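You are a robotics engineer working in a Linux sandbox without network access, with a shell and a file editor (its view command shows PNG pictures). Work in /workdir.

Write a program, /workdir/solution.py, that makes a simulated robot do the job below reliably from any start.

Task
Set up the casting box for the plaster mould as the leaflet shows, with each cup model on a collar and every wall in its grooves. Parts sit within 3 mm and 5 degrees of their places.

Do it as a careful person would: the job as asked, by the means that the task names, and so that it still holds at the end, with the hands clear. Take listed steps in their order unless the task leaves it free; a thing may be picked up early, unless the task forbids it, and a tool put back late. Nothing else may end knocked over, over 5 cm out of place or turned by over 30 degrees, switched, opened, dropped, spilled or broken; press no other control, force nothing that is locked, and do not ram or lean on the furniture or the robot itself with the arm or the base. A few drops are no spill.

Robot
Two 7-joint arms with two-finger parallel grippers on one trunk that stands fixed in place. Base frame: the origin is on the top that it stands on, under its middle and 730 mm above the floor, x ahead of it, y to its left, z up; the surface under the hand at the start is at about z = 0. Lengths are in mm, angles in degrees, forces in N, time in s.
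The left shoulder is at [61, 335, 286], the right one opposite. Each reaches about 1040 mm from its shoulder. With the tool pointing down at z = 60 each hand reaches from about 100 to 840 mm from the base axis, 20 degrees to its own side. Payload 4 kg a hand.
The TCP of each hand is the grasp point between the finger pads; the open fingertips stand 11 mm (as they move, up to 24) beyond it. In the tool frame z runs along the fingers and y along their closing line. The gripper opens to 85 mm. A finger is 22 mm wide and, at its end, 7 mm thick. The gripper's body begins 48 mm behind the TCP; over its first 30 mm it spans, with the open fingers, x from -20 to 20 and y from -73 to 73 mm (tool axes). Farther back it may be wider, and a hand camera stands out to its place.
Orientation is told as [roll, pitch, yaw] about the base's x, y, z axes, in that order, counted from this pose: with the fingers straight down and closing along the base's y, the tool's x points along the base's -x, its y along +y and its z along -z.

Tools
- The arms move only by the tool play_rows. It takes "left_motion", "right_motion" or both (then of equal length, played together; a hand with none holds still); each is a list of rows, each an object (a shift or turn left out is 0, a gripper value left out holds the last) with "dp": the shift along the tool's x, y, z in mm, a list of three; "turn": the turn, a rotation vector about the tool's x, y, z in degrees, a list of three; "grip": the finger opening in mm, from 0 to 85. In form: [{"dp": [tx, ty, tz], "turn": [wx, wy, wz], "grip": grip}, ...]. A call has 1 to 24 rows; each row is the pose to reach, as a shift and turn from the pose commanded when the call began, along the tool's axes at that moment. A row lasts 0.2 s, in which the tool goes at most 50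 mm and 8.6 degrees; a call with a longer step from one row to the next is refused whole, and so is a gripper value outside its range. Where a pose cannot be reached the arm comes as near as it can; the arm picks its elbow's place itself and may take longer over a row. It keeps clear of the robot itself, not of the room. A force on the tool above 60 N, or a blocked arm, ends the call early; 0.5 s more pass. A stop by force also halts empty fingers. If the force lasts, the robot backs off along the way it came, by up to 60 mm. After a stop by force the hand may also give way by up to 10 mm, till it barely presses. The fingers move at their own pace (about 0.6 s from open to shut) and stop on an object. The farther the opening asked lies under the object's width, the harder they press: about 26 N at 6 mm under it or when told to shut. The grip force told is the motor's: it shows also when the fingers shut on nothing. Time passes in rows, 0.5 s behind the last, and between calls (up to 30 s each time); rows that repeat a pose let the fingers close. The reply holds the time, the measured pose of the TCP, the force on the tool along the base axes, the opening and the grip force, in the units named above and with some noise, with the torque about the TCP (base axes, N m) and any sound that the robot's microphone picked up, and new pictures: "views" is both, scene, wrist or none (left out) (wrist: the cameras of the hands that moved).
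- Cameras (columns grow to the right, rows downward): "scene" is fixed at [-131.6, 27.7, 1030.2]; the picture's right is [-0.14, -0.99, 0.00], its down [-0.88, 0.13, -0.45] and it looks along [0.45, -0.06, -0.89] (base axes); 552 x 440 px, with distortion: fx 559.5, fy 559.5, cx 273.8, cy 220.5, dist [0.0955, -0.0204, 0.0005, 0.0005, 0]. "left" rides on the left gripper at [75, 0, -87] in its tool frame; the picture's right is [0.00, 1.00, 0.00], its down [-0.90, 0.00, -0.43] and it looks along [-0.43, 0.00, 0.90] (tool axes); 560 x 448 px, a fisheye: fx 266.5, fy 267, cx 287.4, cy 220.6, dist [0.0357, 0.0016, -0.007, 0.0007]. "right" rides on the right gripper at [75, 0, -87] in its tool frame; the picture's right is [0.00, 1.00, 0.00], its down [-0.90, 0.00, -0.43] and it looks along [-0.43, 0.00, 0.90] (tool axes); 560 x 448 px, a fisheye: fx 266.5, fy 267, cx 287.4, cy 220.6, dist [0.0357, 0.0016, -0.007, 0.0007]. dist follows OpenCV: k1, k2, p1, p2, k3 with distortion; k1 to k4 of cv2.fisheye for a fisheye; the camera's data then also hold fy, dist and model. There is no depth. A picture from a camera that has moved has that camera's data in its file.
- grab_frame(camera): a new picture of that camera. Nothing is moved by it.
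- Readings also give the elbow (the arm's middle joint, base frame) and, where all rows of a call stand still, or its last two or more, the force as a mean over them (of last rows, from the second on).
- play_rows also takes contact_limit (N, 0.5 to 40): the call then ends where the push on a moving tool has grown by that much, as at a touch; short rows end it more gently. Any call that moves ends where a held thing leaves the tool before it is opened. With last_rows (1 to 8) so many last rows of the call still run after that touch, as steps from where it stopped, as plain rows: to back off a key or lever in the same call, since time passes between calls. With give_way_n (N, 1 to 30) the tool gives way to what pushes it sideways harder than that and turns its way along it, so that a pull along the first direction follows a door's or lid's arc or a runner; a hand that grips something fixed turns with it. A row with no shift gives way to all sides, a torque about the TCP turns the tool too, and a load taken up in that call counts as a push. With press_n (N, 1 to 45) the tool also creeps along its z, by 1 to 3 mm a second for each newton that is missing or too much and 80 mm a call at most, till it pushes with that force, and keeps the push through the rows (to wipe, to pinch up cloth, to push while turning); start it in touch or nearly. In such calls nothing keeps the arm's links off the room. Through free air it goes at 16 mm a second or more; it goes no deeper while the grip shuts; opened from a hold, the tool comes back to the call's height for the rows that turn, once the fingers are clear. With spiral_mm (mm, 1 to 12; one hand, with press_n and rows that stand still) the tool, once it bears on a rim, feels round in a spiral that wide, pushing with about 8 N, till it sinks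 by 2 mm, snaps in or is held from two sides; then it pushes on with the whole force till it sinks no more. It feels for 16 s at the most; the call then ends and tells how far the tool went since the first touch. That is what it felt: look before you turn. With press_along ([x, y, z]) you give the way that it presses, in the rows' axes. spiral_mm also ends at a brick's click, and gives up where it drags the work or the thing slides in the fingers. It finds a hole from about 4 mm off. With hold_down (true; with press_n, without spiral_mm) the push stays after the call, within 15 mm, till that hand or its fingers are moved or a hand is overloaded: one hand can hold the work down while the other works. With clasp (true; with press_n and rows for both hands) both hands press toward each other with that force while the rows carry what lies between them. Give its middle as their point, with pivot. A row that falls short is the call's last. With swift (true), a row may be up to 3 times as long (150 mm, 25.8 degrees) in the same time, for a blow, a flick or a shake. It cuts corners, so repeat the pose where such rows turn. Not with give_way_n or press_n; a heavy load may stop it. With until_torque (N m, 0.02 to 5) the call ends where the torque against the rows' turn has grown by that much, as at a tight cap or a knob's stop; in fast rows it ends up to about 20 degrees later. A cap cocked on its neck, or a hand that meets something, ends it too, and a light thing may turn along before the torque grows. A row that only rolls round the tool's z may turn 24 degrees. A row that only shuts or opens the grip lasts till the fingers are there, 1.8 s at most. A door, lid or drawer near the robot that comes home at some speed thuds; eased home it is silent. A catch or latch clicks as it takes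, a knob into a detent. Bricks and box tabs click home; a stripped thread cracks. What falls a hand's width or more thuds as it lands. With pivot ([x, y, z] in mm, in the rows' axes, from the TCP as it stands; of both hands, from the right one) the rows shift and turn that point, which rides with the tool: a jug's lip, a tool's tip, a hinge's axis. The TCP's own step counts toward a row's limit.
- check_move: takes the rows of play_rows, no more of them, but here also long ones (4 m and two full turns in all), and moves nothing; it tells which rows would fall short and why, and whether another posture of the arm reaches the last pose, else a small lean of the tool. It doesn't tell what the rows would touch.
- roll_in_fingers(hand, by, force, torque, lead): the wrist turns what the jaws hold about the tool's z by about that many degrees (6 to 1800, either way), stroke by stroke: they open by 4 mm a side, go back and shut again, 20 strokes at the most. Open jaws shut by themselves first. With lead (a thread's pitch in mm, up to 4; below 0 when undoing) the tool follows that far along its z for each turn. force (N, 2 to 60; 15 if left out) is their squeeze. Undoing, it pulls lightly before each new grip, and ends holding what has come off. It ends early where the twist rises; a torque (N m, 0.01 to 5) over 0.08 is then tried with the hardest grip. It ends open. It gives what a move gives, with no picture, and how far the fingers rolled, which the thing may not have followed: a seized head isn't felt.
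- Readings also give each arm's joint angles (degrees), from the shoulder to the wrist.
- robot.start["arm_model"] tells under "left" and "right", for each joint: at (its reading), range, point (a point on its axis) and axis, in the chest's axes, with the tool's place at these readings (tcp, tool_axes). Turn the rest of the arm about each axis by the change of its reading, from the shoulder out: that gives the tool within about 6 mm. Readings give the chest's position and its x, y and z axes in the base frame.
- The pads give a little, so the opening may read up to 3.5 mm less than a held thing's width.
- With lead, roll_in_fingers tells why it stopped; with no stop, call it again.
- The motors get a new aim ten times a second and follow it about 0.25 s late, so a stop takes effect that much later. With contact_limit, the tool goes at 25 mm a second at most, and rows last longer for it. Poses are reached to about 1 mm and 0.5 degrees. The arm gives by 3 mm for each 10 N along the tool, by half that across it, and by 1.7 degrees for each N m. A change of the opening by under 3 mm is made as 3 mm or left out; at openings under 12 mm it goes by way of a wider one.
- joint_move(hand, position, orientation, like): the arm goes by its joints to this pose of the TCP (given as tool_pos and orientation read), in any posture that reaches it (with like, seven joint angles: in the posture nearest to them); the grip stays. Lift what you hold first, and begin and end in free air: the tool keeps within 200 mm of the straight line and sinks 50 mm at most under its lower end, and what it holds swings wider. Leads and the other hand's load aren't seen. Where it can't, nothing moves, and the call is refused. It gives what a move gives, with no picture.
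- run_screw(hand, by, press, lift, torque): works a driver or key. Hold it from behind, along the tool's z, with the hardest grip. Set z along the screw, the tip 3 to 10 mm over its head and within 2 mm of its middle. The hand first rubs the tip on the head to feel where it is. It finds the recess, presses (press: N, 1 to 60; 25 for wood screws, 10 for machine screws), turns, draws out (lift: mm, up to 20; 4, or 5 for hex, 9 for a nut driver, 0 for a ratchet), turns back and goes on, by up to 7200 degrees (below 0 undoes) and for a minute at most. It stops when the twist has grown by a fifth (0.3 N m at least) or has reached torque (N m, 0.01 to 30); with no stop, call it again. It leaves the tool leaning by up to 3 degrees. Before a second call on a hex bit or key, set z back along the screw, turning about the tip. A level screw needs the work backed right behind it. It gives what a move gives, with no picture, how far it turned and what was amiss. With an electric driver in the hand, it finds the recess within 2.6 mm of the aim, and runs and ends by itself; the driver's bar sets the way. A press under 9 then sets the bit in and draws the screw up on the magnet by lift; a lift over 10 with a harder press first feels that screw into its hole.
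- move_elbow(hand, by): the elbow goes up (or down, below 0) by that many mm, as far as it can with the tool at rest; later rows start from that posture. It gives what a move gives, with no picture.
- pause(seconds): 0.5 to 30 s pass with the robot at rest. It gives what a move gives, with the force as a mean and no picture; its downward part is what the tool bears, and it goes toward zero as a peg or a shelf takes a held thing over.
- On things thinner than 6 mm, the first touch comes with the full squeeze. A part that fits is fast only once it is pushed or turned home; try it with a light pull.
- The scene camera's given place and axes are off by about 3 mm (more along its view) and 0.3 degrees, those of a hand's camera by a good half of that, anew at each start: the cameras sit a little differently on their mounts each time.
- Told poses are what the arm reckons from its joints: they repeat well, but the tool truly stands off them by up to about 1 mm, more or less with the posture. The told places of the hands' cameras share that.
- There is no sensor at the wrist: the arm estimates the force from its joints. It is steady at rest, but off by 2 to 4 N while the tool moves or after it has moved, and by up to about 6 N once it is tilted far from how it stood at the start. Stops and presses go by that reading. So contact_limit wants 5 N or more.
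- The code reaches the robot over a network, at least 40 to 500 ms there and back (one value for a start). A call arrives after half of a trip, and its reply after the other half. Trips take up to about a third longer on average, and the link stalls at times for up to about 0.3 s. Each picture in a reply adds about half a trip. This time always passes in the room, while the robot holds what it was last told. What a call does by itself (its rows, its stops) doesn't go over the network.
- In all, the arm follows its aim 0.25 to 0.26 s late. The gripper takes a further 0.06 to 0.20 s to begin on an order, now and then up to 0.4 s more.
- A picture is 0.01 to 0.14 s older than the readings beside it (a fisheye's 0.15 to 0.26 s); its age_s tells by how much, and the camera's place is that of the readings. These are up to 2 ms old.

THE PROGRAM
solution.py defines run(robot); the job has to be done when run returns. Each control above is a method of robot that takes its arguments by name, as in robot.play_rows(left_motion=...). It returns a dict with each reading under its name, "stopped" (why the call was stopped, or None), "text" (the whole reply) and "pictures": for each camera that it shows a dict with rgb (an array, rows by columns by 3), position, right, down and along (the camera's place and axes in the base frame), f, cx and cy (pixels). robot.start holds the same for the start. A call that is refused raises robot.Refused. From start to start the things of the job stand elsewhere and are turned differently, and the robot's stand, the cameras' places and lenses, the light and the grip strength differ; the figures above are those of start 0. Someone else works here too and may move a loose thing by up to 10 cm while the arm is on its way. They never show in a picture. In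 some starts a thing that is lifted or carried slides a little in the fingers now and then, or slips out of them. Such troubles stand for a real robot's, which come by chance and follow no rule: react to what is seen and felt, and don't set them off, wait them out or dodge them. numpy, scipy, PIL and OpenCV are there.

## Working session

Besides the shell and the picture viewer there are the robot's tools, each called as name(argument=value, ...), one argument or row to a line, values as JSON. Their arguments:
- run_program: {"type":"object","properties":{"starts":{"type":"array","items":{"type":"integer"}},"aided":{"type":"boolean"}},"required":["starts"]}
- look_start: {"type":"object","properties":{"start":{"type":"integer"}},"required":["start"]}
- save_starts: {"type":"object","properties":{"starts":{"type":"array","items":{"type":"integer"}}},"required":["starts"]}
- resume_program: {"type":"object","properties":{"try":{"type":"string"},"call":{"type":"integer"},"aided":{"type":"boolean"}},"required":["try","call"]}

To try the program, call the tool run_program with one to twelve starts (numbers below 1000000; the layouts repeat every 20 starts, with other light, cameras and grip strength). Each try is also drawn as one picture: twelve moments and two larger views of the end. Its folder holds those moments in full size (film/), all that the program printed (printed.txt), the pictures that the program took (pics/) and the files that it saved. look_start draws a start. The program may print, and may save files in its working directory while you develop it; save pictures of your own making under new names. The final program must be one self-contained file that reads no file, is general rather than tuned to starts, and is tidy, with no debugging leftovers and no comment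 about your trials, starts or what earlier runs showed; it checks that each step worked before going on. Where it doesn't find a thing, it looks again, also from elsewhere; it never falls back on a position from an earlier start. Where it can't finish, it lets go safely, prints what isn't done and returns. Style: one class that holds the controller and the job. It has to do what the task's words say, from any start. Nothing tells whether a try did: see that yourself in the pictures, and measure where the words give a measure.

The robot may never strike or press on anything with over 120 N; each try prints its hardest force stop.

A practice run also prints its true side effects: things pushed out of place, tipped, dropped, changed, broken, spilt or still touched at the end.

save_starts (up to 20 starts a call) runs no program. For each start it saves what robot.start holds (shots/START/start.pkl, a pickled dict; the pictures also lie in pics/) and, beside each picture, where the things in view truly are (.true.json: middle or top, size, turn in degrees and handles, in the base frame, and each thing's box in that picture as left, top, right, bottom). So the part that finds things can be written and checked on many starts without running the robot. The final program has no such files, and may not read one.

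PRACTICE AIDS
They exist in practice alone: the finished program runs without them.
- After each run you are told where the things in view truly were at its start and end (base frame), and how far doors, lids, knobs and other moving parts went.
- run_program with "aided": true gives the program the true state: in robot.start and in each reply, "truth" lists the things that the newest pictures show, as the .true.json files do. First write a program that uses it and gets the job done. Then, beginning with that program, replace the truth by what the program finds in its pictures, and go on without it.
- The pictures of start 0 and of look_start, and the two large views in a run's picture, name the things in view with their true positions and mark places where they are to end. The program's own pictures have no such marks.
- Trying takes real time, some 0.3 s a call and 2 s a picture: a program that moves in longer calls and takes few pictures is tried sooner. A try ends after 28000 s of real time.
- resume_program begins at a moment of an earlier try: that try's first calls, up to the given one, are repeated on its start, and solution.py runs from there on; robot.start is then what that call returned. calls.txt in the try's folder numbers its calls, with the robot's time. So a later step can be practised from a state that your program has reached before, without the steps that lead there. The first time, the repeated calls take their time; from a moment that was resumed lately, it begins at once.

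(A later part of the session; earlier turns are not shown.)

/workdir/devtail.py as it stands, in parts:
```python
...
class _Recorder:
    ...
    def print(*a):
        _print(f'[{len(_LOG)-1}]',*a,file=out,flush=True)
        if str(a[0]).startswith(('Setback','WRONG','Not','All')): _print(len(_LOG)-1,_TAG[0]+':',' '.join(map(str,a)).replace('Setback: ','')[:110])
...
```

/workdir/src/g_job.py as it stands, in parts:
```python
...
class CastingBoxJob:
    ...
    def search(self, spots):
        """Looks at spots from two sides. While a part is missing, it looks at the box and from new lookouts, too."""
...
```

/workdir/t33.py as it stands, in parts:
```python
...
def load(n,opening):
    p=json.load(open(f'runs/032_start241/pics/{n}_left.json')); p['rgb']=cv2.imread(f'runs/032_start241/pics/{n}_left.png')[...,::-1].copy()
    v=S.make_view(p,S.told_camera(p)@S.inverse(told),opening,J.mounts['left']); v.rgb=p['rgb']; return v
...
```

View /workdir/runs/038_start302/film.png

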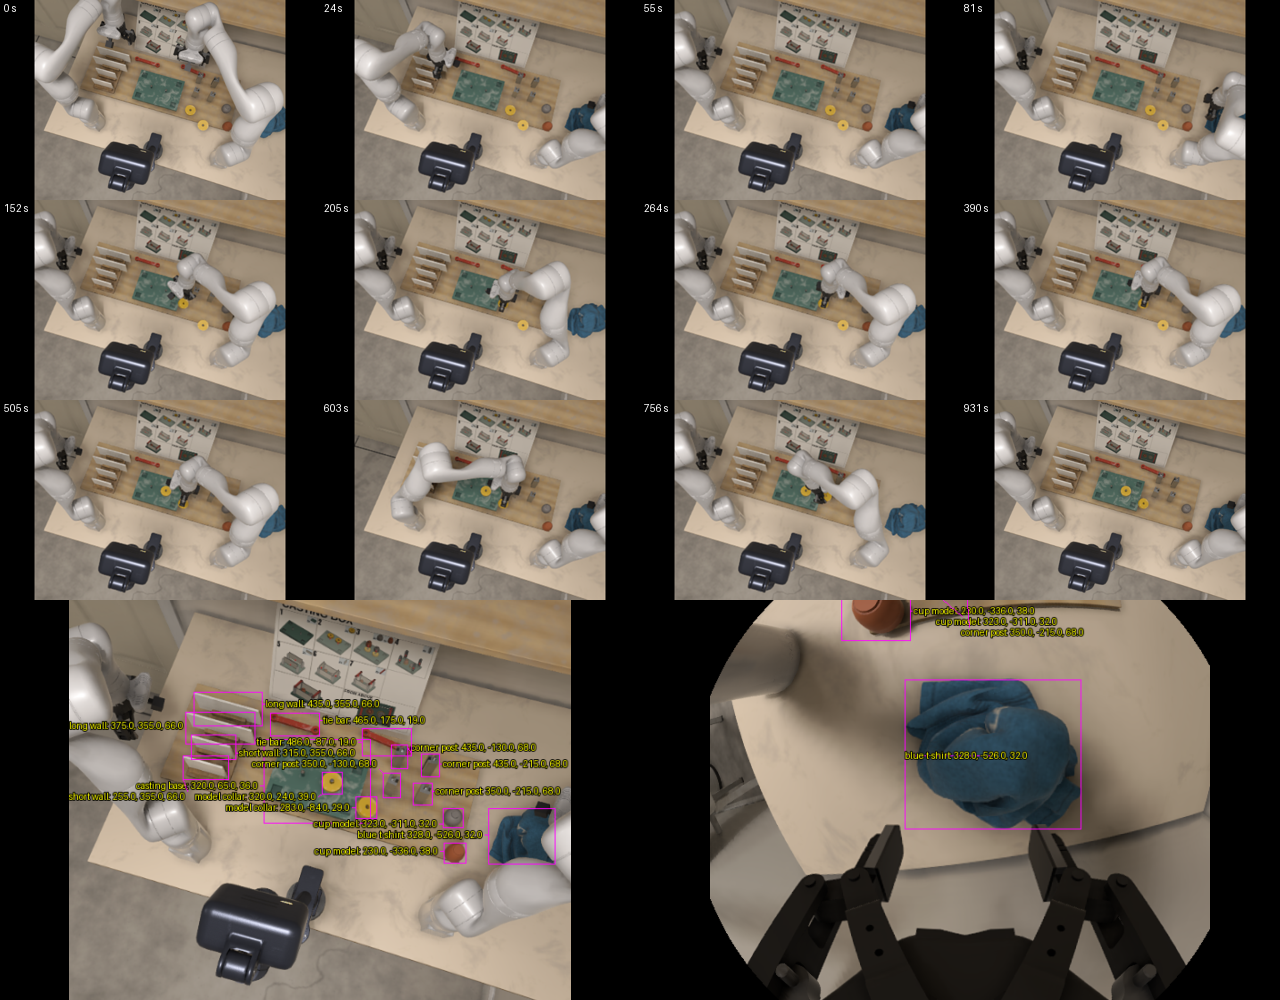

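View /workdir/runs/038_start304/film.png

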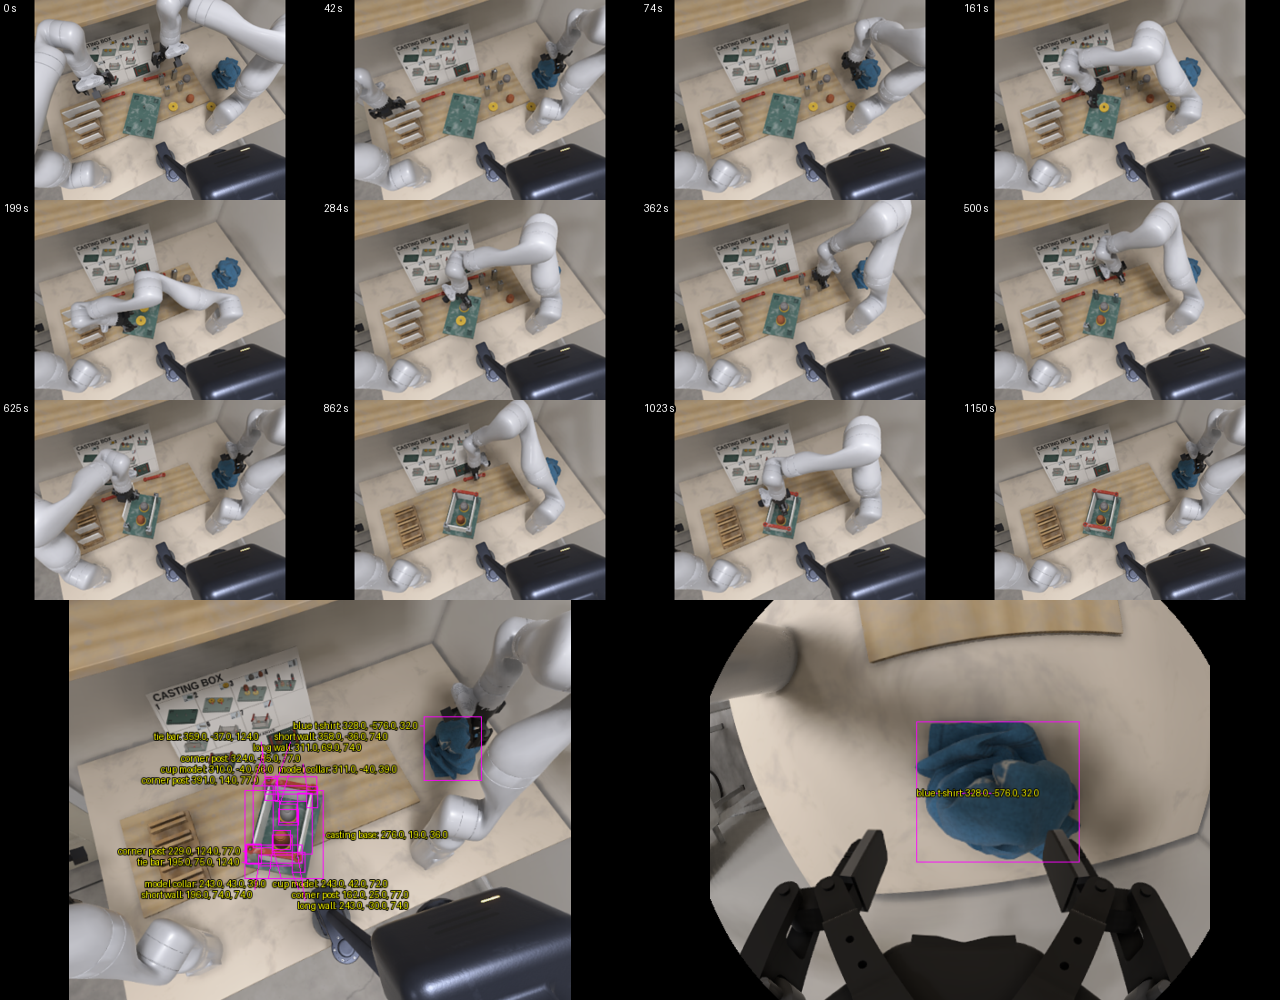

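```bash
cd /workdir && grep -c . /dev/null; for d in runs/*; do if grep -q "slipped" $d/printed.txt 2>/dev/null; then echo "$d: $(grep slipped $d/printed.txt | tr '\n' ' ' | cut -c1-200)"; fi; done; ls runs | wc -l; echo; cat replay.py; echo ----; cat devtail.py; echo ----; cat dev.py; echo ---; cat pic.py; echo ---; cat mkp.sh; cat probe_drop.py
```

```text
0
runs/013_start3: FAILED 74 grip grey cup RuntimeError('the grey cup has slipped out of the fingers') 
runs/014_start14: 248 grip tie bar: the tie bar has slipped out of the fingers 
runs/015_start21: 238 carry short wall: the short wall has slipped out of the fingers 
runs/015_start26: 273 carry short wall: the short wall has slipped out of the fingers 
runs/015_start3: 51 carry collar: the collar has slipped out of the fingers 
runs/015_start31: 347 grip tie bar: the tie bar has slipped out of the fingers 
runs/018_start31: 291 grip tie bar: the tie bar has slipped out of the fingers. 
runs/018_start35: 92 carry red cup: the red cup has slipped out of the fingers. 
runs/023_start41: 293 grip short wall: the short wall has slipped out of the fingers. 
runs/023_start44: 328 grip tie bar: the tie bar has slipped out of the fingers. 
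runs/026_start78: 152 grip post: the post has slipped out of the fingers. 
runs/028_start10: 96 grip collar: the collar has slipped out of the fingers. 
runs/029_start14: 185 grip post: the post has slipped out of the fingers. 
runs/031_start125: 80 grip grey cup: the grey cup has slipped out of the fingers. 
runs/031_start215: 339 grip tie bar: the tie bar has slipped out of the fingers. 
runs/032_start240: Setback: the collar has slipped out of the fingers. 
runs/033_start256: 260 grip short wall: the short wall has slipped out of the fingers. 
runs/038_start301: Setback: the collar has slipped out of the fingers. 
runs/038_start302: Setback: the collar has slipped out of the fingers. 
runs/038_start307: Setback: the post has slipped out of the fingers. 
98

from dev import *
import types,time
S.NOTE=lambda t:None
class End(BaseException): pass
class Fake:
    class Refused(Exception): pass
    def __init__(s,L,upto): s.L=L; s.start=L[0]; s.i=0; s.upto=upto
    def __getattr__(s,name):
        def call(**kw):
            s.i+=1
            if s.i>=min(len(s.L),s.upto+1): raise End()
            l=s.L[s.i]
            if l['call'][0]!=name: print('MISMATCH at',s.i,name,l['call'][0]); raise End()
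            if 'refused' in l: raise s.Refused(l['refused'])
            return l
        return call
def replay(d,upto=10**6,quiet=True):
    L=pickle.load(open(glob.glob(f'runs/{d}')[0]+'/log.pkl','rb')); R=Fake(L,upto); J=S.CastingBoxJob(R)
    S.print=S.DEBUG=(lambda *a:None) if quiet else (lambda *a:print(f'[{R.i}]',*a))
    try: J.run()
    except End: pass
    except RuntimeError as e: print('ERR',R.i,e)
    return J,L
----


import pickle as _pickle, time as _time, traceback as _tb
_LOG=[]; _TAG=['']
def NOTE(tag): _TAG[0]=tag
def DEBUG(*a): print(*a)
class _Recorder:
    def __init__(s,robot):
        s._r=robot; s.start=robot.start; s.Refused=robot.Refused; _LOG.append(dict(robot.start,tag='start',call=('start',{})))
    def __getattr__(s,name):
        def call(**kw):
            try: r=getattr(s._r,name)(**kw)
            except s.Refused as e:
                _LOG.append(dict(pictures={},refused=str(e),tag=_TAG[0],call=(name,kw))); raise
            _LOG.append(dict(r,tag=_TAG[0],call=(name,kw))); return r
        return call
_run=run
def run(robot):
    np.set_printoptions(precision=2,suppress=True,linewidth=200)
    t,c=_time.time(),_time.process_time()
    global print
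    out=open('log.txt','w'); import builtins; _print=builtins.print
    def print(*a):
        _print(f'[{len(_LOG)-1}]',*a,file=out,flush=True)
        if str(a[0]).startswith(('Setback','WRONG','Not','All')): _print(len(_LOG)-1,_TAG[0]+':',' '.join(map(str,a)).replace('Setback: ','')[:110])
    try: _run(_Recorder(robot))
    except Exception as e: _tb.print_exc(file=out); _print('FAILED',len(_LOG)-1,_TAG[0],repr(e)[:200])
    finally:
        out.close(); _pickle.dump(_LOG,open('log.pkl','wb'))
        _print('real',round(_time.time()-t),'cpu',round(_time.process_time()-c),'calls',len(_LOG),'pics',sum(len(l.get('pictures',{})) for l in _LOG))
----
import sys,pickle,glob,importlib.util,numpy as np,cv2
from cam import sheet,save,truth
np.set_printoptions(precision=2,suppress=True,linewidth=160)
def build(parts='abcdefgh'):
    src=''.join(open(f).read() for f in sorted(glob.glob('/workdir/src/*.py')) if f.split('/')[-1][0] in parts)
    import types; m=types.ModuleType('sol'); exec(compile(src,'sol','exec'),m.__dict__); return m
S=build(); S.NOTE=lambda t:None; S.DEBUG=lambda *a:None
def toolpose(l,h):
    T=np.eye(4); T[:3,:3]=S.Rotation.from_euler('xyz',l[h+'_orientation'],degrees=True).as_matrix(); T=T@S.TOOL_DOWN; T[:3,3]=l[h+'_tool_pos']; return T
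def views(d,mounts=None):
    L=pickle.load(open(d+'/log.pkl','rb')); mounts={} if mounts is None else mounts; out=[]
    for h in S.HANDS: mounts[h]=S.inverse(toolpose(L[0],h))@S.told_camera(L[0]['pictures'][h])
    for n,l in enumerate(L):
        for h,p in l.get('pictures',{}).items():
            if h=='scene' or h+'_orientation' not in l: continue
            v=S.make_view(p,toolpose(l,h),l[h+'_grip_width'],mounts[h]); v.hand=h; v.rgb=p['rgb']; v.tag=l.get('tag',''); v.l=l; v.n=n; out.append(v)
    return out
def overlay(v,items,z=3,pad=20,jaws=False,crop=True,gain=1):
    im=cv2.resize(np.clip(v.rgb*gain,0,255).astype(np.uint8),None,fx=z,fy=z,interpolation=cv2.INTER_CUBIC); allp=[]
    for kind,pose,bl in items:
        e=S.find_edges(v,S.SHAPES[kind],pose,S.sight(v,bl)[2],3)
        if not len(e.points): continue
        px=S.project(v,e.points)[0]; ag=S.matches(e.offsets,e.weights,np.zeros(len(px)),1.0)[1]; allp.append(px)
        for p,a in zip(px,ag): cv2.circle(im,tuple(np.round(((p+.5)*z-.5)*8).astype(int)),8,(0,255,0) if a>0.4 else (255,0,255),-1,cv2.LINE_AA,3)
    if jaws:
        uv=np.stack(np.meshgrid(np.arange(0,560,1.),np.arange(0,448,1.)),-1).reshape(-1,2)
        a=(uv-v.centre)/v.focal; td=np.linalg.norm(a,axis=1)+1e-9; t=td.copy()
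        for _ in range(9): t=td/np.polyval([*v.lens[::-1],1.0],t*t)
        P=S.carry(S.camera_of(v),300*np.column_stack([a/td[:,None]*np.sin(t)[:,None],np.cos(t)]))
        m=(~S.unblocked(v,P,S.sight(v)[2],0)).reshape(448,560).astype(np.uint8)
        cs,_=cv2.findContours(m,cv2.RETR_LIST,cv2.CHAIN_APPROX_NONE); cv2.drawContours(im,[c*z+z//2 for c in cs],-1,(0,255,255),1)
    if crop and allp:
        p=np.vstack(allp); lo=np.maximum(p.min(0)-pad,0).astype(int)*z; hi=(p.max(0)+pad).astype(int)*z; im=im[lo[1]:hi[1],lo[0]:hi[0]]
    return im
def at(x,y,z,yaw=0): return S.shift(x,y,z)@S.turn(z=yaw)
def desc(T): return f'{T[:3,3]} yaw {S.yaw_of(T):.2f} tilt {S.tilt_of(T):.2f}'

def startviews(i):
    s=pickle.load(open(f'/workdir/shots/{i}/start.pkl','rb')); out=[]
    for h in S.HANDS:
        v=S.make_view(s['pictures'][h],toolpose(s,h),85,S.inverse(toolpose(s,h))@S.told_camera(s['pictures'][h])); v.rgb=s['pictures'][h]['rgb']; out.append(v)
    return out

NAME={'base':'casting base','collar':'model collar','red cup':'cup model','grey cup':'cup model','post':'corner post','long wall':'long wall','short wall':'short wall','tie bar':'tie bar'}
def truths(i,kind): return [t for t in truth(i%20) if t['name']==NAME[kind] and (kind[-3:]!='cup' or (t['size'][2]>45)==(kind=='red cup'))]
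---
# python pic.py run call [call...]  -> sheet of the wrist pictures of these calls
from dev import *
L=pickle.load(open(glob.glob(f'runs/{sys.argv[1]}')[0]+'/log.pkl','rb')); ims=[]
for c in map(int,sys.argv[2:]):
    for h,p in L[c].get('pictures',{}).items():
        im=np.ascontiguousarray(p['rgb']).copy(); cv2.putText(im,f'{c} {L[c]["tag"]}',(90,20),0,0.6,(255,255,0),2); ims.append(im)
n=min(len(ims),3); ims+= [ims[0]*0]*(-len(ims)%n)
cv2.imwrite('view/a.png',np.vstack([np.hstack(ims[i:i+n]) for i in range(0,len(ims),n)])[...,::-1])
---
#!/bin/bash
# ./mkp.sh "[4,-4]" True 4   -> fixture build
cd /workdir; (cat src/*.py; sed "s/__BIASES__/$1/; s/__STEPWISE__/$2/; s/__STEPS__/$3/" probe_wall.py; cat devtail.py) > solution.py; wc -l solution.py


def run(robot):
    job = CastingBoxJob(robot)
    job.survey()
    job.rise_ = job.rise
    todo = [p for k in ("post", "red cup", "grey cup", "short wall", "long wall", "tie bar") for p in job.parts if p.kind == k]
    heights = dict(post=[40, 65, 90, 120])
    for part in todo:
        h = heights.setdefault(part.kind, [60, 100]).pop() if "cup" not in part.kind else 80
        hand = HANDS[int(part.pose[1, 3] < 0)]
        w = GRASPS[part.kind].width
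        way = next((way for way in GRASPS[part.kind].ways if job.effort(hand, part.pose @ way.tool, w + 16, carry(way.grip, SHAPES[part.kind].skin), 60, True) < 60), None)
        if way is None:
            continue
        try:
            job.pick(Record(hand=hand, part=part, way=way))
            job.slide(hand, shift(z=h) @ part.pose @ inverse(job.held.grip))
            job.held = None
            job.slide(hand, job.aims[hand], grip=w + 6)
            job.slide(hand, job.aims[hand], grip=w + 16, look=True)
            print("All dropped", part.kind, part.pose[:3, 3].round(), h)
        except RuntimeError as e:
            print("Setback", e)
            job.free_hand()
    NOTE("after")
    for lookout in LOOKOUTS:
        job.look_from(*lookout)
    for hand in HANDS:
        job.park(hand)
```

```bash
cd /workdir && sed -n 1,5p runs/038_start302/calls.txt | cut -c1-300; echo ...; sed -n 36,64p runs/038_start302/calls.txt | cut -c1-220; cat runs/038_start302/pics/041_right.json 2>/dev/null | head -c 900; ls runs/038_start302/pics | grep png | tr '\n' ' '
```

```text
1 0.2 s grab_frame
2 0.7 s grab_frame
3 5.2 s joint_move
4 8.0 s joint_move
5 10.5 s joint_move
...
36 144.6 s play_rows
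37 145.8 s play_rows
38 151.5 s joint_move
39 152.9 s play_rows
40 165.9 s joint_move
41 167.1 s play_rows
42 177.4 s joint_move
43 178.6 s play_rows
44 194.7 s joint_move
45 195.0 s check_move
46 196.2 s play_rows
47 198.7 s play_rows
48 200.2 s play_rows
49 203.6 s play_rows
50 205.4 s play_rows
51 207.0 s play_rows
52 208.2 s play_rows
53 218.3 s joint_move
54 219.5 s play_rows
55 229.8 s joint_move
56 231.0 s play_rows
57 250.2 s joint_move
58 250.5 s check_move
59 251.7 s play_rows
60 254.3 s play_rows
61 255.8 s play_rows
62 259.0 s play_rows
63 260.8 s play_rows
64 262.4 s play_rows
000_left.png 000_right.png 000_scene.png 001_left.png 002_right.png 011_left.png 014_left.png 017_left.png 019_left.png 028_right.png 030_right.png 033_right.png 036_right.png 039_right.png 043_right.png 044_right.png 046_right.png 051_right.png 057_right.png 060_right.png 064_right.png 065_right.png 067_right.png 074_right.png 076_right.png 081_right.png 082_right.png 084_right.png 090_right.png 092_right.png 096_right.png 097_right.png 099_right.png 105_right.png 107_right.png 111_right.png 112_right.png 114_right.png 119_right.png 122_right.png 126_right.png 127_right.png 129_right.png 133_right.png 136_right.png 138_right.png 144_right.png 149_right.png 150_right.png 152_right.png 157_right.png 160_right.png 163_right.png 164_right.png 166_right.png 172_right.png 174_right.png 181_left.png 182_left.png 184_left.png 189_left.png 192_left.png 195_left.png 196_left.png 198_left.png 204_left.png 206_left.png 209_left.png 211_left.png 213_left.png 218_left.png 220_left.png 227_right.png 228_right.png 230_right.png 234_right.png 246_right.png 248_right.png 251_right.png 253_right.png 256_right.png 257_right.png 259_right.png 265_right.png 267_right.png 270_right.png 271_right.png 273_right.png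 279_right.png 281_right.png 284_right.png 285_right.png 287_right.png 
```

```bash
cd /workdir && ls runs/*/log.pkl | wc -l; cat > t40.py <<'EOF'
from dev import *
import os
for d in sorted(glob.glob('runs/*')):
    p=d+'/printed.txt'
    if not os.path.exists(p) or 'slipped' not in open(p).read() or not os.path.exists(d+'/log.pkl'): continue
    L=pickle.load(open(d+'/log.pkl','rb'))
    import re
    for line in open(p):
        if 'slipped' in line:
            n=int(re.search(r'\d+',line).group())
            print(d,line.strip()[:70])
            for k in range(n-5,n+1):
                l=L[k]
                if 'time' not in l: continue
                h=l['call'][1].get('hand') or ('left' if 'left_motion' in l['call'][1] else 'right')
                if h+'_tool_pos' not in l: continue
                print('    ',k,l['tag'],l['call'][0],l['time'],np.array(l[h+'_tool_pos']).round(),l[h+'_grip_width'],l.get('stopped'))
EOF
python t40.py 2>&1 | cut -c1-200; df -h /workdir | tail -1
```

```text
69
runs/013_start3 FAILED 74 grip grey cup RuntimeError('the grey cup has slipped out of 
     69 approach grey cup joint_move 206.9 [ 299. -462.  170.] 85.2 None
     70 approach grey cup play_rows 208.3 [ 299. -461.   98.] 64.4 None
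     71 approach grey cup play_rows 209.4 [ 299. -462.   83.] 64.4 None
     72 approach grey cup play_rows 212.1 [ 299. -463.   38.] 64.4 None
     73 grip grey cup play_rows 213.4 [ 299. -463.   38.] 48.0 None
     74 grip grey cup play_rows 215.3 [ 299. -462.   64.] 37.2 None
runs/014_start14 248 grip tie bar: the tie bar has slipped out of the fingers
     243 approach tie bar joint_move 588.6 [465. 224. 175.] 84.8 None
     244 approach tie bar play_rows 590.0 [465. 224.  98.] 31.6 None
     245 approach tie bar play_rows 591.1 [465. 224.  83.] 31.6 None
     246 approach tie bar play_rows 593.7 [465. 224.  38.] 31.6 None
     247 grip tie bar play_rows 595.0 [465. 224.  38.] 15.9 None
     248 grip tie bar play_rows 596.4 [466. 224.  64.] 3.5 stopped in row 4 (left hand): the held thing left the tool; the commanded pose is now the measured one
runs/015_start21 238 carry short wall: the short wall has slipped out of the fingers
     233 approach short wall play_rows 575.1 [254. 236. 162.] 21.6 None
     234 approach short wall play_rows 576.1 [254. 236. 157.] 21.6 None
     235 approach short wall play_rows 579.1 [254. 250. 104.] 21.6 None
     236 grip short wall play_rows 580.1 [254. 250. 104.] 6.0 None
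     237 grip short wall play_rows 581.5 [254. 250. 129.] 6.0 None
     238 carry short wall play_rows 582.5 [254. 250. 188.] 0.0 stopped in row 3 (left hand): the held thing left the tool; the commanded pose is now the measured one
runs/015_start26 273 carry short wall: the short wall has slipped out of the fingers
     268 approach short wall play_rows 687.1 [204. 398. 150.] 22.4 None
     269 approach short wall play_rows 690.4 [204. 367. 106.] 22.4 None
     270 approach short wall play_rows 691.5 [204. 365. 105.] 22.4 None
     271 grip short wall play_rows 692.6 [204. 365. 105.] 5.9 None
     272 grip short wall play_rows 694.1 [204. 365. 130.] 5.9 None
     273 carry short wall play_rows 695.5 [204. 364. 228.] 0.0 stopped in row 4 (left hand): the held thing left the tool; the commanded pose is now the measured one
runs/015_start3 51 carry collar: the collar has slipped out of the fingers
     46 approach collar play_rows 155.9 [ 232. -423.   87.] 72.4 None
     47 approach collar play_rows 157.0 [ 233. -419.   83.] 72.4 None
     48 approach collar play_rows 160.0 [ 232. -387.   37.] 72.4 None
     49 grip collar play_rows 161.3 [ 232. -388.   38.] 56.0 None
     50 grip collar play_rows 162.7 [ 233. -388.   62.] 56.0 None
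     51 carry collar play_rows 164.7 [ 233. -387.  178.] 44.5 stopped in row 4 (right hand): the held thing left the tool; the commanded pose is now the measured one
runs/015_start31 347 grip tie bar: the tie bar has slipped out of the fingers
     342 approach tie bar play_rows 959.9 [ 468. -129.   89.] 32.5 None
     343 approach tie bar play_rows 961.6 [ 466. -125.   84.] 32.5 None
     344 approach tie bar play_rows 965.0 [465. -94.  40.] 32.5 None
     345 approach tie bar play_rows 966.3 [465. -92.  39.] 32.5 None
     346 grip tie bar play_rows 967.7 [466. -92.  40.] 16.1 None
     347 grip tie bar play_rows 969.4 [465. -92.  65.] 4.7 stopped in row 4 (right hand): the held thing left the tool; the commanded pose is now the measured one
runs/018_start31 291 grip tie bar: the tie bar has slipped out of the fingers.
     286 approach tie bar play_rows 841.0 [478. -14. 178.] 84.8 None
     287 approach tie bar play_rows 842.9 [477. -15.  95.] 32.0 None
     288 approach tie bar play_rows 844.7 [477. -11.  90.] 32.0 None
     289 approach tie bar play_rows 848.0 [477.  12.  40.] 32.0 None
     290 grip tie bar play_rows 849.6 [477.  12.  40.] 16.1 None
     291 grip tie bar play_rows 851.2 [477.  11.  66.] 4.4 stopped in row 4 (right hand): the held thing left the tool; the commanded pose is now the measured one
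runs/018_start35 92 carry red cup: the red cup has slipped out of the fingers.
     87 approach red cup play_rows 268.6 [ 167. -284.   80.] 63.9 None
     88 approach red cup play_rows 270.1 [ 168. -286.   77.] 63.9 None
     89 approach red cup play_rows 273.3 [ 150. -318.   37.] 63.9 None
     90 grip red cup play_rows 274.9 [ 151. -318.   37.] 47.9 None
     91 grip red cup play_rows 276.5 [ 151. -318.   62.] 47.9 None
     92 carry red cup play_rows 278.3 [ 151. -318.  151.] 36.0 stopped in row 4 (right hand): the held thing left the tool; the commanded pose is now the measured one
runs/023_start41 293 grip short wall: the short wall has slipped out of the fingers.
     288 approach short wall play_rows 681.2 [254. 235. 162.] 22.1 None
     289 approach short wall play_rows 682.3 [255. 236. 157.] 22.1 None
     290 approach short wall play_rows 685.5 [254. 250. 104.] 22.1 None
     291 grip short wall play_rows 686.9 [254. 250. 104.] 6.1 None
     292 grip short wall play_rows 688.3 [254. 250. 130.] 6.1 None
     293 grip short wall play_rows 689.2 [254. 250. 188.] 0.0 stopped in row 3 (left hand): the held thing left the tool; the commanded pose is now the measured one
runs/023_start44 328 grip tie bar: the tie bar has slipped out of the fingers.
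     323 approach tie bar play_rows 733.6 [ 484. -142.  175.] 84.8 None
     324 approach tie bar play_rows 735.1 [ 484. -142.   99.] 32.3 None
     325 approach tie bar play_rows 736.3 [ 484. -142.   93.] 32.3 None
     326 approach tie bar play_rows 739.3 [ 484. -142.   38.] 32.3 None
     327 grip tie bar play_rows 740.7 [ 484. -142.   38.] 16.0 None
     328 grip tie bar play_rows 742.1 [ 484. -142.   63.] 4.8 stopped in row 4 (right hand): the held thing left the tool; the commanded pose is now the measured one
runs/026_start78 152 grip post: the post has slipped out of the fingers.
     147 approach post play_rows 428.3 [ 348. -166.  159.] 41.9 None
     148 approach post play_rows 430.2 [ 348. -166.  153.] 41.9 None
     149 approach post play_rows 433.4 [ 348. -166.   99.] 41.9 None
     150 grip post play_rows 435.7 [ 349. -166.   99.] 25.9 None
     151 grip post play_rows 437.3 [ 348. -166.  125.] 25.9 None
     152 grip post play_rows 438.7 [ 348. -166.  218.] 14.1 stopped in row 4 (right hand): the held thing left the tool; the commanded pose is now the measured one
runs/028_start10 96 grip collar: the collar has slipped out of the fingers.
     91 approach collar play_rows 319.2 [ 252. -236.   91.] 72.5 None
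     92 approach collar play_rows 320.4 [ 251. -237.   87.] 72.5 None
     93 approach collar play_rows 323.5 [ 230. -248.   36.] 72.5 None
     94 grip collar play_rows 325.0 [ 230. -248.   37.] 56.0 None
     95 grip collar play_rows 326.5 [ 230. -248.   62.] 56.0 None
     96 grip collar play_rows 327.8 [ 230. -248.  163.] 44.5 stopped in row 4 (right hand): the held thing left the tool; the commanded pose is now the measured one
runs/029_start14 185 grip post: the post has slipped out of the fingers.
     180 approach post play_rows 491.0 [348. -82. 159.] 42.4 None
     181 approach post play_rows 492.3 [348. -82. 155.] 42.4 None
     182 approach post play_rows 495.3 [348. -82.  99.] 42.4 None
     183 grip post play_rows 496.8 [347. -82. 100.] 25.9 None
     184 grip post play_rows 498.2 [347. -82. 124.] 25.9 None
     185 grip post play_rows 499.4 [348. -83. 218.] 13.5 stopped in row 4 (right hand): the held thing left the tool; the commanded pose is now the measured one
runs/031_start125 80 grip grey cup: the grey cup has slipped out of the fingers.
     75 approach grey cup play_rows 233.2 [ 395. -368.   98.] 64.0 None
     76 approach grey cup play_rows 234.5 [ 395. -367.   93.] 64.0 None
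     77 approach grey cup play_rows 237.5 [ 395. -367.   38.] 64.0 None
     78 grip grey cup play_rows 238.9 [ 395. -368.   38.] 48.1 None
     79 grip grey cup play_rows 240.4 [ 395. -367.   63.] 48.1 None
     80 grip grey cup play_rows 241.7 [ 394. -367.  171.] 35.9 stopped in row 4 (right hand): the held thing left the tool; the commanded pose is now the measured one
runs/031_start215 339 grip tie bar: the tie bar has slipped out of the fingers.
     334 approach tie bar play_rows 924.3 [415.  -5.  99.] 32.4 None
     335 approach tie bar play_rows 925.9 [415.  -5.  93.] 32.4 None
     336 approach tie bar play_rows 929.2 [415.  -6.  38.] 32.4 None
     337 grip tie bar play_rows 931.0 [415.  -6.  38.] 16.0 None
     338 grip tie bar play_rows 932.7 [415.  -5.  63.] 16.0 None
     339 grip tie bar play_rows 934.5 [415.  -5. 180.] 4.4 stopped in row 4 (left hand): the held thing left the tool; the commanded pose is now the measured one
runs/033_start256 260 grip short wall: the short wall has slipped out of the fingers.
     255 approach short wall play_rows 726.5 [315. 205. 161.] 21.4 None
     256 approach short wall play_rows 728.0 [315. 205. 156.] 21.4 None
     257 approach short wall play_rows 731.5 [314. 205. 102.] 21.4 None
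     258 grip short wall play_rows 733.4 [314. 205. 102.] 5.9 None
     259 grip short wall play_rows 735.0 [314. 205. 127.] 6.3 None
     260 grip short wall play_rows 736.4 [314. 205. 212.] 0.0 stopped in row 4 (left hand): the held thing left the tool; the commanded pose is now the measured one
/dev/vda        252G   13G   69G  16% /
```

```bash
cd /workdir && sed -n 30,85p runs/038_start301/calls.txt | tr '\n' ';'; echo; ls runs/038_start301/pics | grep png | head -50 | tr '\n' ' '; echo; cat runs/038_start301/pics/041_right.json | tr -d ' \n' | cut -c1-700; echo; python - <<'EOF'
import json,glob,numpy as np
for f in sorted(glob.glob('/workdir/runs/038_start301/pics/*_right.json'))[:34]:
    j=json.load(open(f)); print(f[-14:],np.round(j['position']),np.round(j['along'],2))
EOF
```

```text
30 131.0 s play_rows;31 134.5 s play_rows;32 136.6 s play_rows;33 138.3 s play_rows;34 140.1 s play_rows;35 141.5 s play_rows;36 148.2 s joint_move;37 148.6 s check_move;38 149.8 s play_rows;39 152.2 s play_rows;40 154.3 s play_rows;41 155.8 s play_rows;42 160.3 s play_rows;43 161.6 s play_rows;44 163.3 s play_rows;45 165.0 s play_rows;46 179.9 s play_rows;47 184.3 s joint_move;48 188.7 s joint_move;49 193.0 s joint_move;50 197.2 s joint_move;51 197.6 s check_move;52 198.9 s play_rows;53 201.6 s play_rows;54 203.2 s play_rows;55 206.7 s play_rows;56 208.6 s play_rows;57 210.3 s play_rows;58 212.0 s play_rows;59 213.4 s play_rows;60 222.5 s joint_move;61 224.1 s play_rows;62 229.7 s joint_move;63 231.0 s play_rows;64 241.4 s joint_move;65 242.7 s play_rows;66 254.8 s joint_move;67 256.0 s play_rows;68 266.5 s joint_move;69 267.8 s play_rows;70 276.2 s joint_move;71 284.0 s joint_move;72 291.5 s joint_move;73 298.8 s joint_move;74 300.1 s play_rows;75 310.6 s joint_move;76 318.0 s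 joint_move;77 321.4 s joint_move;78 324.7 s joint_move;79 326.0 s play_rows;80 333.2 s joint_move;81 336.6 s joint_move;82 339.9 s joint_move;83 343.2 s joint_move;84 344.5 s play_rows;85 351.9 s joint_move;
000_left.png 000_right.png 000_scene.png 001_left.png 002_right.png 008_left.png 010_left.png 014_left.png 017_left.png 025_right.png 027_right.png 030_right.png 034_right.png 037_right.png 041_right.png 042_right.png 044_right.png 049_right.png 053_right.png 054_right.png 061_right.png 070_left.png 071_left.png 074_left.png 078_left.png 083_left.png 086_left.png 089_left.png 091_left.png 098_right.png 104_left.png 110_right.png 113_right.png 119_left.png 122_left.png 125_right.png 128_right.png 132_left.png 134_left.png 137_left.png 139_left.png 141_left.png 145_left.png 147_left.png 150_left.png 155_right.png 161_left.png 167_right.png 169_right.png 171_right.png 
{"position":[380.7,-171.9,234.8],"right":[0.2581,-0.9662,0.0001],"down":[-0.7348,-0.1961,0.6493],"along":[-0.6273,-0.1677,-0.7606],"f":266.5,"cx":287.4,"cy":220.6,"fy":267.0,"dist":[0.0357,0.0016,-0.007,0.0007],"model":"fisheye","age_s":0.216}

000_right.json [ 260. -169.  452.] [ 0.43 -0.   -0.9 ]
002_right.json [ 260. -169.  452.] [ 0.43 -0.   -0.9 ]
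025_right.json [280. 116. 287.] [ 0.   -0.43 -0.9 ]
027_right.json [300. -94. 286.] [ 0.   -0.43 -0.9 ]
030_right.json [ 300. -304.  287.] [ 0.   -0.43 -0.9 ]
034_right.json [ 300. -454.  286.] [-0.    0.43 -0.9 ]
037_right.json [ 300. -174.  287.] [ 0.    0.43 -0.9 ]
041_right.json [ 381. -172.  235.] [-0.63 -0.17 -0.76]
042_right.json [ 381. -172.  158.] [-0.63 -0.17 -0.76]
044_right.json [ 366. -176.  101.] [-0.63 -0.17 -0.76]
049_right.json [ 366. -176.  242.] [-0.63 -0.17 -0.76]
053_right.json [257.  81. 244.] [-0.33 -0.55 -0.77]
054_right.json [257.  82. 166.] [-0.33 -0.55 -0.77]
061_right.json [265.  94. 178.] [-0.33 -0.55 -0.77]
098_right.json [ 300. -219.  287.] [-0.    0.43 -0.9 ]
110_right.json [280.  71. 287.] [-0.   -0.43 -0.9 ]
113_right.json [ 300. -139.  287.] [-0.   -0.43 -0.9 ]
125_right.json [ 300. -349.  287.] [ 0.   -0.43 -0.9 ]
128_right.json [ 299. -500.  286.] [ 0.    0.43 -0.9 ]
155_right.json [280. 161. 287.] [-0.   -0.43 -0.9 ]
167_right.json [ 300. -129.  287.] [-0.    0.43 -0.9 ]
169_right.json [299. -49. 286.] [ 0.   -0.43 -0.9 ]
171_right.json [ 300. -260.  287.] [ 0.   -0.43 -0.9 ]
174_right.json [ 300. -410.  287.] [ 0.    0.43 -0.9 ]
176_right.json [ 299. -409.  267.] [ 0.    0.43 -0.9 ]
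178_right.json [ 300. -259.  267.] [-0.   -0.43 -0.9 ]
181_right.json [270. -87. 267.] [ 0.    0.43 -0.9 ]
183_right.json [270.  62. 267.] [ 0.   -0.43 -0.9 ]
185_right.json [ 300. -304.  286.] [ 0.   -0.43 -0.9 ]
187_right.json [ 300. -455.  287.] [-0.    0.43 -0.9 ]
190_right.json [299. -94. 287.] [ 0.   -0.43 -0.9 ]
192_right.json [ 301. -175.  287.] [-0.    0.43 -0.9 ]
203_right.json [280. 116. 286.] [ 0.   -0.43 -0.9 ]
235_right.json [280.  71. 286.] [ 0.   -0.43 -0.9 ]
```

```bash
cd /workdir && python - <<'EOF'
import json,glob,numpy as np,cv2
for f in sorted(glob.glob('/workdir/runs/038_start301/pics/*_left.json'))[5:16]:
    j=json.load(open(f)); print(f[-14:],np.round(j['position']),np.round(j['along'],2))
ims=[cv2.imread(f'/workdir/runs/038_start301/pics/{n}.png') for n in ('070_left','071_left','074_left','078_left','083_left','086_left')]
cv2.imwrite('view/a.png',np.vstack([np.hstack(ims[:3]),np.hstack(ims[3:])]))
EOF
```

```text
/017_left.json [300. 205. 287.] [-0.   -0.43 -0.9 ]
/070_left.json [ 218. -330.  254.] [ 0.37  0.22 -0.9 ]
/071_left.json [ 218. -329.  180.] [ 0.37  0.22 -0.9 ]
/074_left.json [ 217. -329.  122.] [ 0.37  0.22 -0.9 ]
/078_left.json [ 217. -330.  261.] [ 0.37  0.22 -0.9 ]
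/083_left.json [ 290. -129.  266.] [ 0.    0.43 -0.9 ]
/086_left.json [291.  21. 266.] [-0.01 -0.43 -0.9 ]
/089_left.json [270. -90. 266.] [ 0.    0.43 -0.9 ]
/091_left.json [271.  61. 267.] [-0.   -0.43 -0.9 ]
/104_left.json [281. -99. 286.] [-0.    0.43 -0.9 ]
/119_left.json [300. 160. 287.] [ 0.   -0.43 -0.9 ]
```

View /workdir/view/a.png

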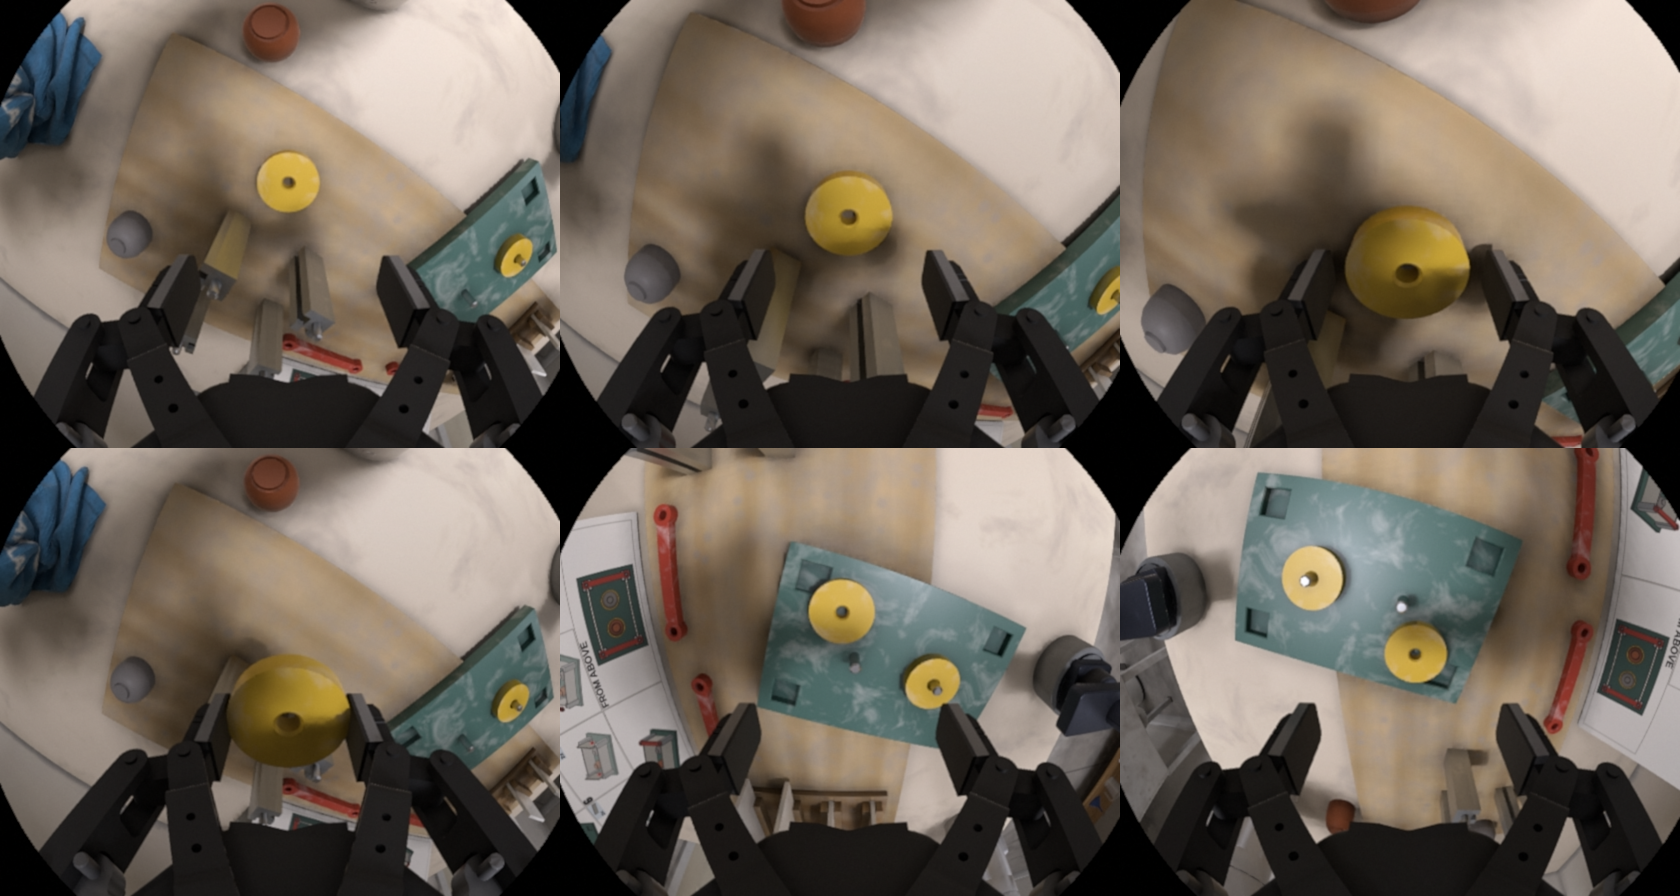

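save_starts(
  starts=[301,302,304],
)

```text
shots/301: start.pkl, pics/000_scene.true.json, pics/000_right.true.json, pics/000_left.true.json
shots/302: start.pkl, pics/000_scene.true.json, pics/000_right.true.json, pics/000_left.true.json
shots/304: start.pkl, pics/000_scene.true.json, pics/000_right.true.json, pics/000_left.true.json
```

```bash
cd /workdir && cat src/a_geometry.py | sed -n 1,144p; cat probe_wall.py; ls runs/038_start304/pics | grep png | tail -48 | tr '\n' ' '
```

```text
"""Sets up the casting box: collars, cup models, corner posts, walls and tie bars, in the leaflet's order.

Every part is found by fitting a model of its edges to the pictures of the hand cameras: before it is gripped, while
it is held, and once it is seated. The box is looked over after each step. The controller and the job are the class
CastingBoxJob; the functions above it only calculate.

Poses are 4 x 4 matrices; lengths are in mm and angles in degrees. A part's frame lies in the middle of its underside.
"""
from collections import Counter
from functools import lru_cache
from itertools import cycle, product
from types import SimpleNamespace as Record

import cv2
import numpy as np
from scipy.ndimage import gaussian_filter1d
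from scipy.spatial import ConvexHull
from scipy.spatial.transform import Rotation

HANDS = ("left", "right")
SIDES = {"left": 1, "right": -1}
TOOL_DOWN = np.diag([-1.0, 1.0, -1.0, 1.0])


# ---------------------------------------------------------------- poses and convex solids

def shift(x=0.0, y=0.0, z=0.0):
    pose = np.eye(4)
    pose[:3, 3] = x, y, z
    return pose


def turn(x=0.0, y=0.0, z=0.0):
    """The pose of a rotation vector."""
    pose = np.eye(4)
    pose[:3, :3] = cv2.Rodrigues(np.radians([x, y, z]))[0]
    return pose


def inverse(pose):
    result = np.eye(4)
    result[:3, :3] = pose[:3, :3].T
    result[:3, 3] = -pose[:3, :3].T @ pose[:3, 3]
    return result


def carry(pose, points):
    return np.asarray(points, float) @ pose[:3, :3].T + pose[:3, 3]


def rotation_of(pose):
    return Rotation.from_matrix(pose[:3, :3]).as_rotvec(degrees=True)


def nudged(pose, step):
    """The pose after a shift and a turn along its own axes."""
    return pose @ shift(*step[:3]) @ turn(*step[3:])


def step_between(start, end):
    relative = inverse(start) @ end
    return np.r_[relative[:3, 3], rotation_of(relative)]


def row_of(start, end):
    step = step_between(start, end)
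    return {"dp": step[:3].tolist(), "turn": step[3:].tolist()}


def between(start, end, share):
    return nudged(start, share * step_between(start, end))


def unit(vectors):
    return vectors / (np.linalg.norm(vectors, axis=-1, keepdims=True) + 1e-12)


def tilt_of(pose):
    return np.degrees(np.arccos(np.clip(pose[2, 2], -1, 1)))


def yaw_of(pose):
    return np.degrees(np.arctan2(pose[1, 0], pose[0, 0]))


def solid(corners, bevels=()):
    """The convex body round some points, as planes whose normals point outward.

    Bevels are the normals of further planes that touch it, to make distances from an edge truer.
    """
    corners = np.asarray(corners, float)
    planes = np.unique(ConvexHull(corners).equations.round(5), axis=0)
    planes = np.vstack([planes, *[np.r_[normal, -(corners @ normal).max()] for normal in map(unit, np.array(bevels))]])
    middle = (corners.min(0) + corners.max(0)) / 2
    return Record(corners=corners, normals=planes[:, :3], offsets=planes[:, 3], middle=middle,
                  radius=np.linalg.norm(corners - middle, axis=1).max())


def box(xs, ys, zs, bevels=()):
    return solid(list(product(xs, ys, zs)), bevels)


def revolved(profile, x=0.0, y=0.0):
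    angles = np.radians(np.arange(0, 360, 22.5))
    return solid([(x + r * np.cos(a), y + r * np.sin(a), z) for r, z in profile for a in angles])


def gap(body, points):
    """How far the points lie outside the solid; never too much, and below 0 inside it."""
    return (points @ body.normals.T + body.offsets).max(axis=-1)


def crosses(body, points, eye, margin):
    """Which sight lines from the points to the eye pass through the solid, grown by the margin."""
    height = points @ body.normals.T + body.offsets - margin
    rise = (eye - points) @ body.normals.T
    share = -height / np.where(np.abs(rise) < 1e-9, 1e-9, rise)
    enters = np.where(rise < -1e-9, share, 0.0).max(axis=1)
    leaves = np.where(rise >= -1e-9, share, 1.0).min(axis=1)
    return np.maximum(enters, 0.0) < np.minimum(leaves, 1.0)


def skin(body, spacing):
    """Points spread over the surface of a solid."""
    low, high = body.corners.min(0), body.corners.max(0)
    axes = [np.linspace(a, b, int((b - a) / spacing) + 2) for a, b in zip(low, high)]
    points = np.stack(np.meshgrid(*axes), -1).reshape(-1, 3)
    heights = points @ body.normals.T + body.offsets
    depth = heights.max(axis=1)
    points = points - depth[:, None] * body.normals[heights.argmax(axis=1)]
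    keep = (np.abs(depth) < 0.55 * spacing) & (gap(body, points) < 0.5)
    return np.vstack([body.corners, points[keep]])


def clearances(points, obstacles, enough):
    """The least distance from the points to each of the (pose, solid) obstacles, up to what is enough."""
    low, high = points.min(0), points.max(0)
    least = np.full(len(obstacles), float(enough))
    for index, (pose, body) in enumerate(obstacles):
        middle = carry(pose, body.middle)
        if np.linalg.norm(middle - np.clip(middle, low, high)) < body.radius + enough:
            near = points[((points - middle) ** 2).sum(axis=1) < (body.radius + enough) ** 2]
            least[index] = gap(body, carry(inverse(pose), near)).min(initial=enough)
    return least


BIASES = __BIASES__
STEPWISE = __STEPWISE__


def run(robot):
    import pickle
    st = pickle.load(open('/workdir/state241.pkl', 'rb'))
    job = CastingBoxJob.__new__(CastingBoxJob)
    job.__dict__.update(st, robot=robot, state=robot.start, detours=cycle((-45, 45, 0)))
    real_lower, real_release, biases = job.lower, job.release, list(BIASES)

    def lower(seat, entry):
        if not biases:
            return real_lower(seat, entry)
        held = job.held
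        bias = biases.pop(0)
        seat = seat @ shift(*bias * np.sign((seat[:3, 0] @ job.tool(held.hand)[:3, 0])) * np.array([1, 0, 0]))
        print("WRONG by design: bias", bias, "toward the camera's end")
        if STEPWISE:
            grip = held.grip
            for h in (entry + 4, entry - 6, entry - 12, entry - 20, entry - 30, entry - 42):
                ok = job.slide(held.hand, seat @ shift(z=h) @ inverse(grip), 2.5, contact_limit=8, look=True)
                R = job.tool(held.hand)[:3, :3]
                print("depth", entry - h, ok, "force", np.array(job.state[f"{held.hand}_wrist_force"]) @ R, "torque", np.array(job.state[f"{held.hand}_ft_torque"]) @ R)
                job.track_held(job.view(held.hand)); held.grip = grip
            job.slide(held.hand, seat @ shift(z=0) @ inverse(grip), 2.5, contact_limit=8, look=True)
            print("end", job.height_over(seat)); job.track_held(job.view(held.hand)); held.grip = grip
            raise RuntimeError("fixture puts the wall back")
        return real_lower(seat, entry)

    job.lower = lower
    job.steps = job.steps[:__STEPS__]
    job.run()
302_left.png 303_left.png 305_left.png 309_left.png 312_left.png 313_left.png 324_left.png 327_left.png 328_left.png 330_left.png 335_left.png 338_left.png 339_left.png 349_left.png 351_left.png 354_left.png 357_left.png 358_left.png 360_left.png 364_left.png 367_left.png 368_left.png 375_left.png 381_right.png 382_right.png 384_right.png 389_right.png 392_right.png 393_right.png 399_right.png 401_right.png 403_right.png 406_right.png 408_right.png 410_right.png 413_right.png 415_right.png 417_right.png 419_right.png 422_right.png 424_right.png 426_right.png 428_right.png 431_right.png 433_right.png 435_right.png 437_right.png 440_right.png 
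```

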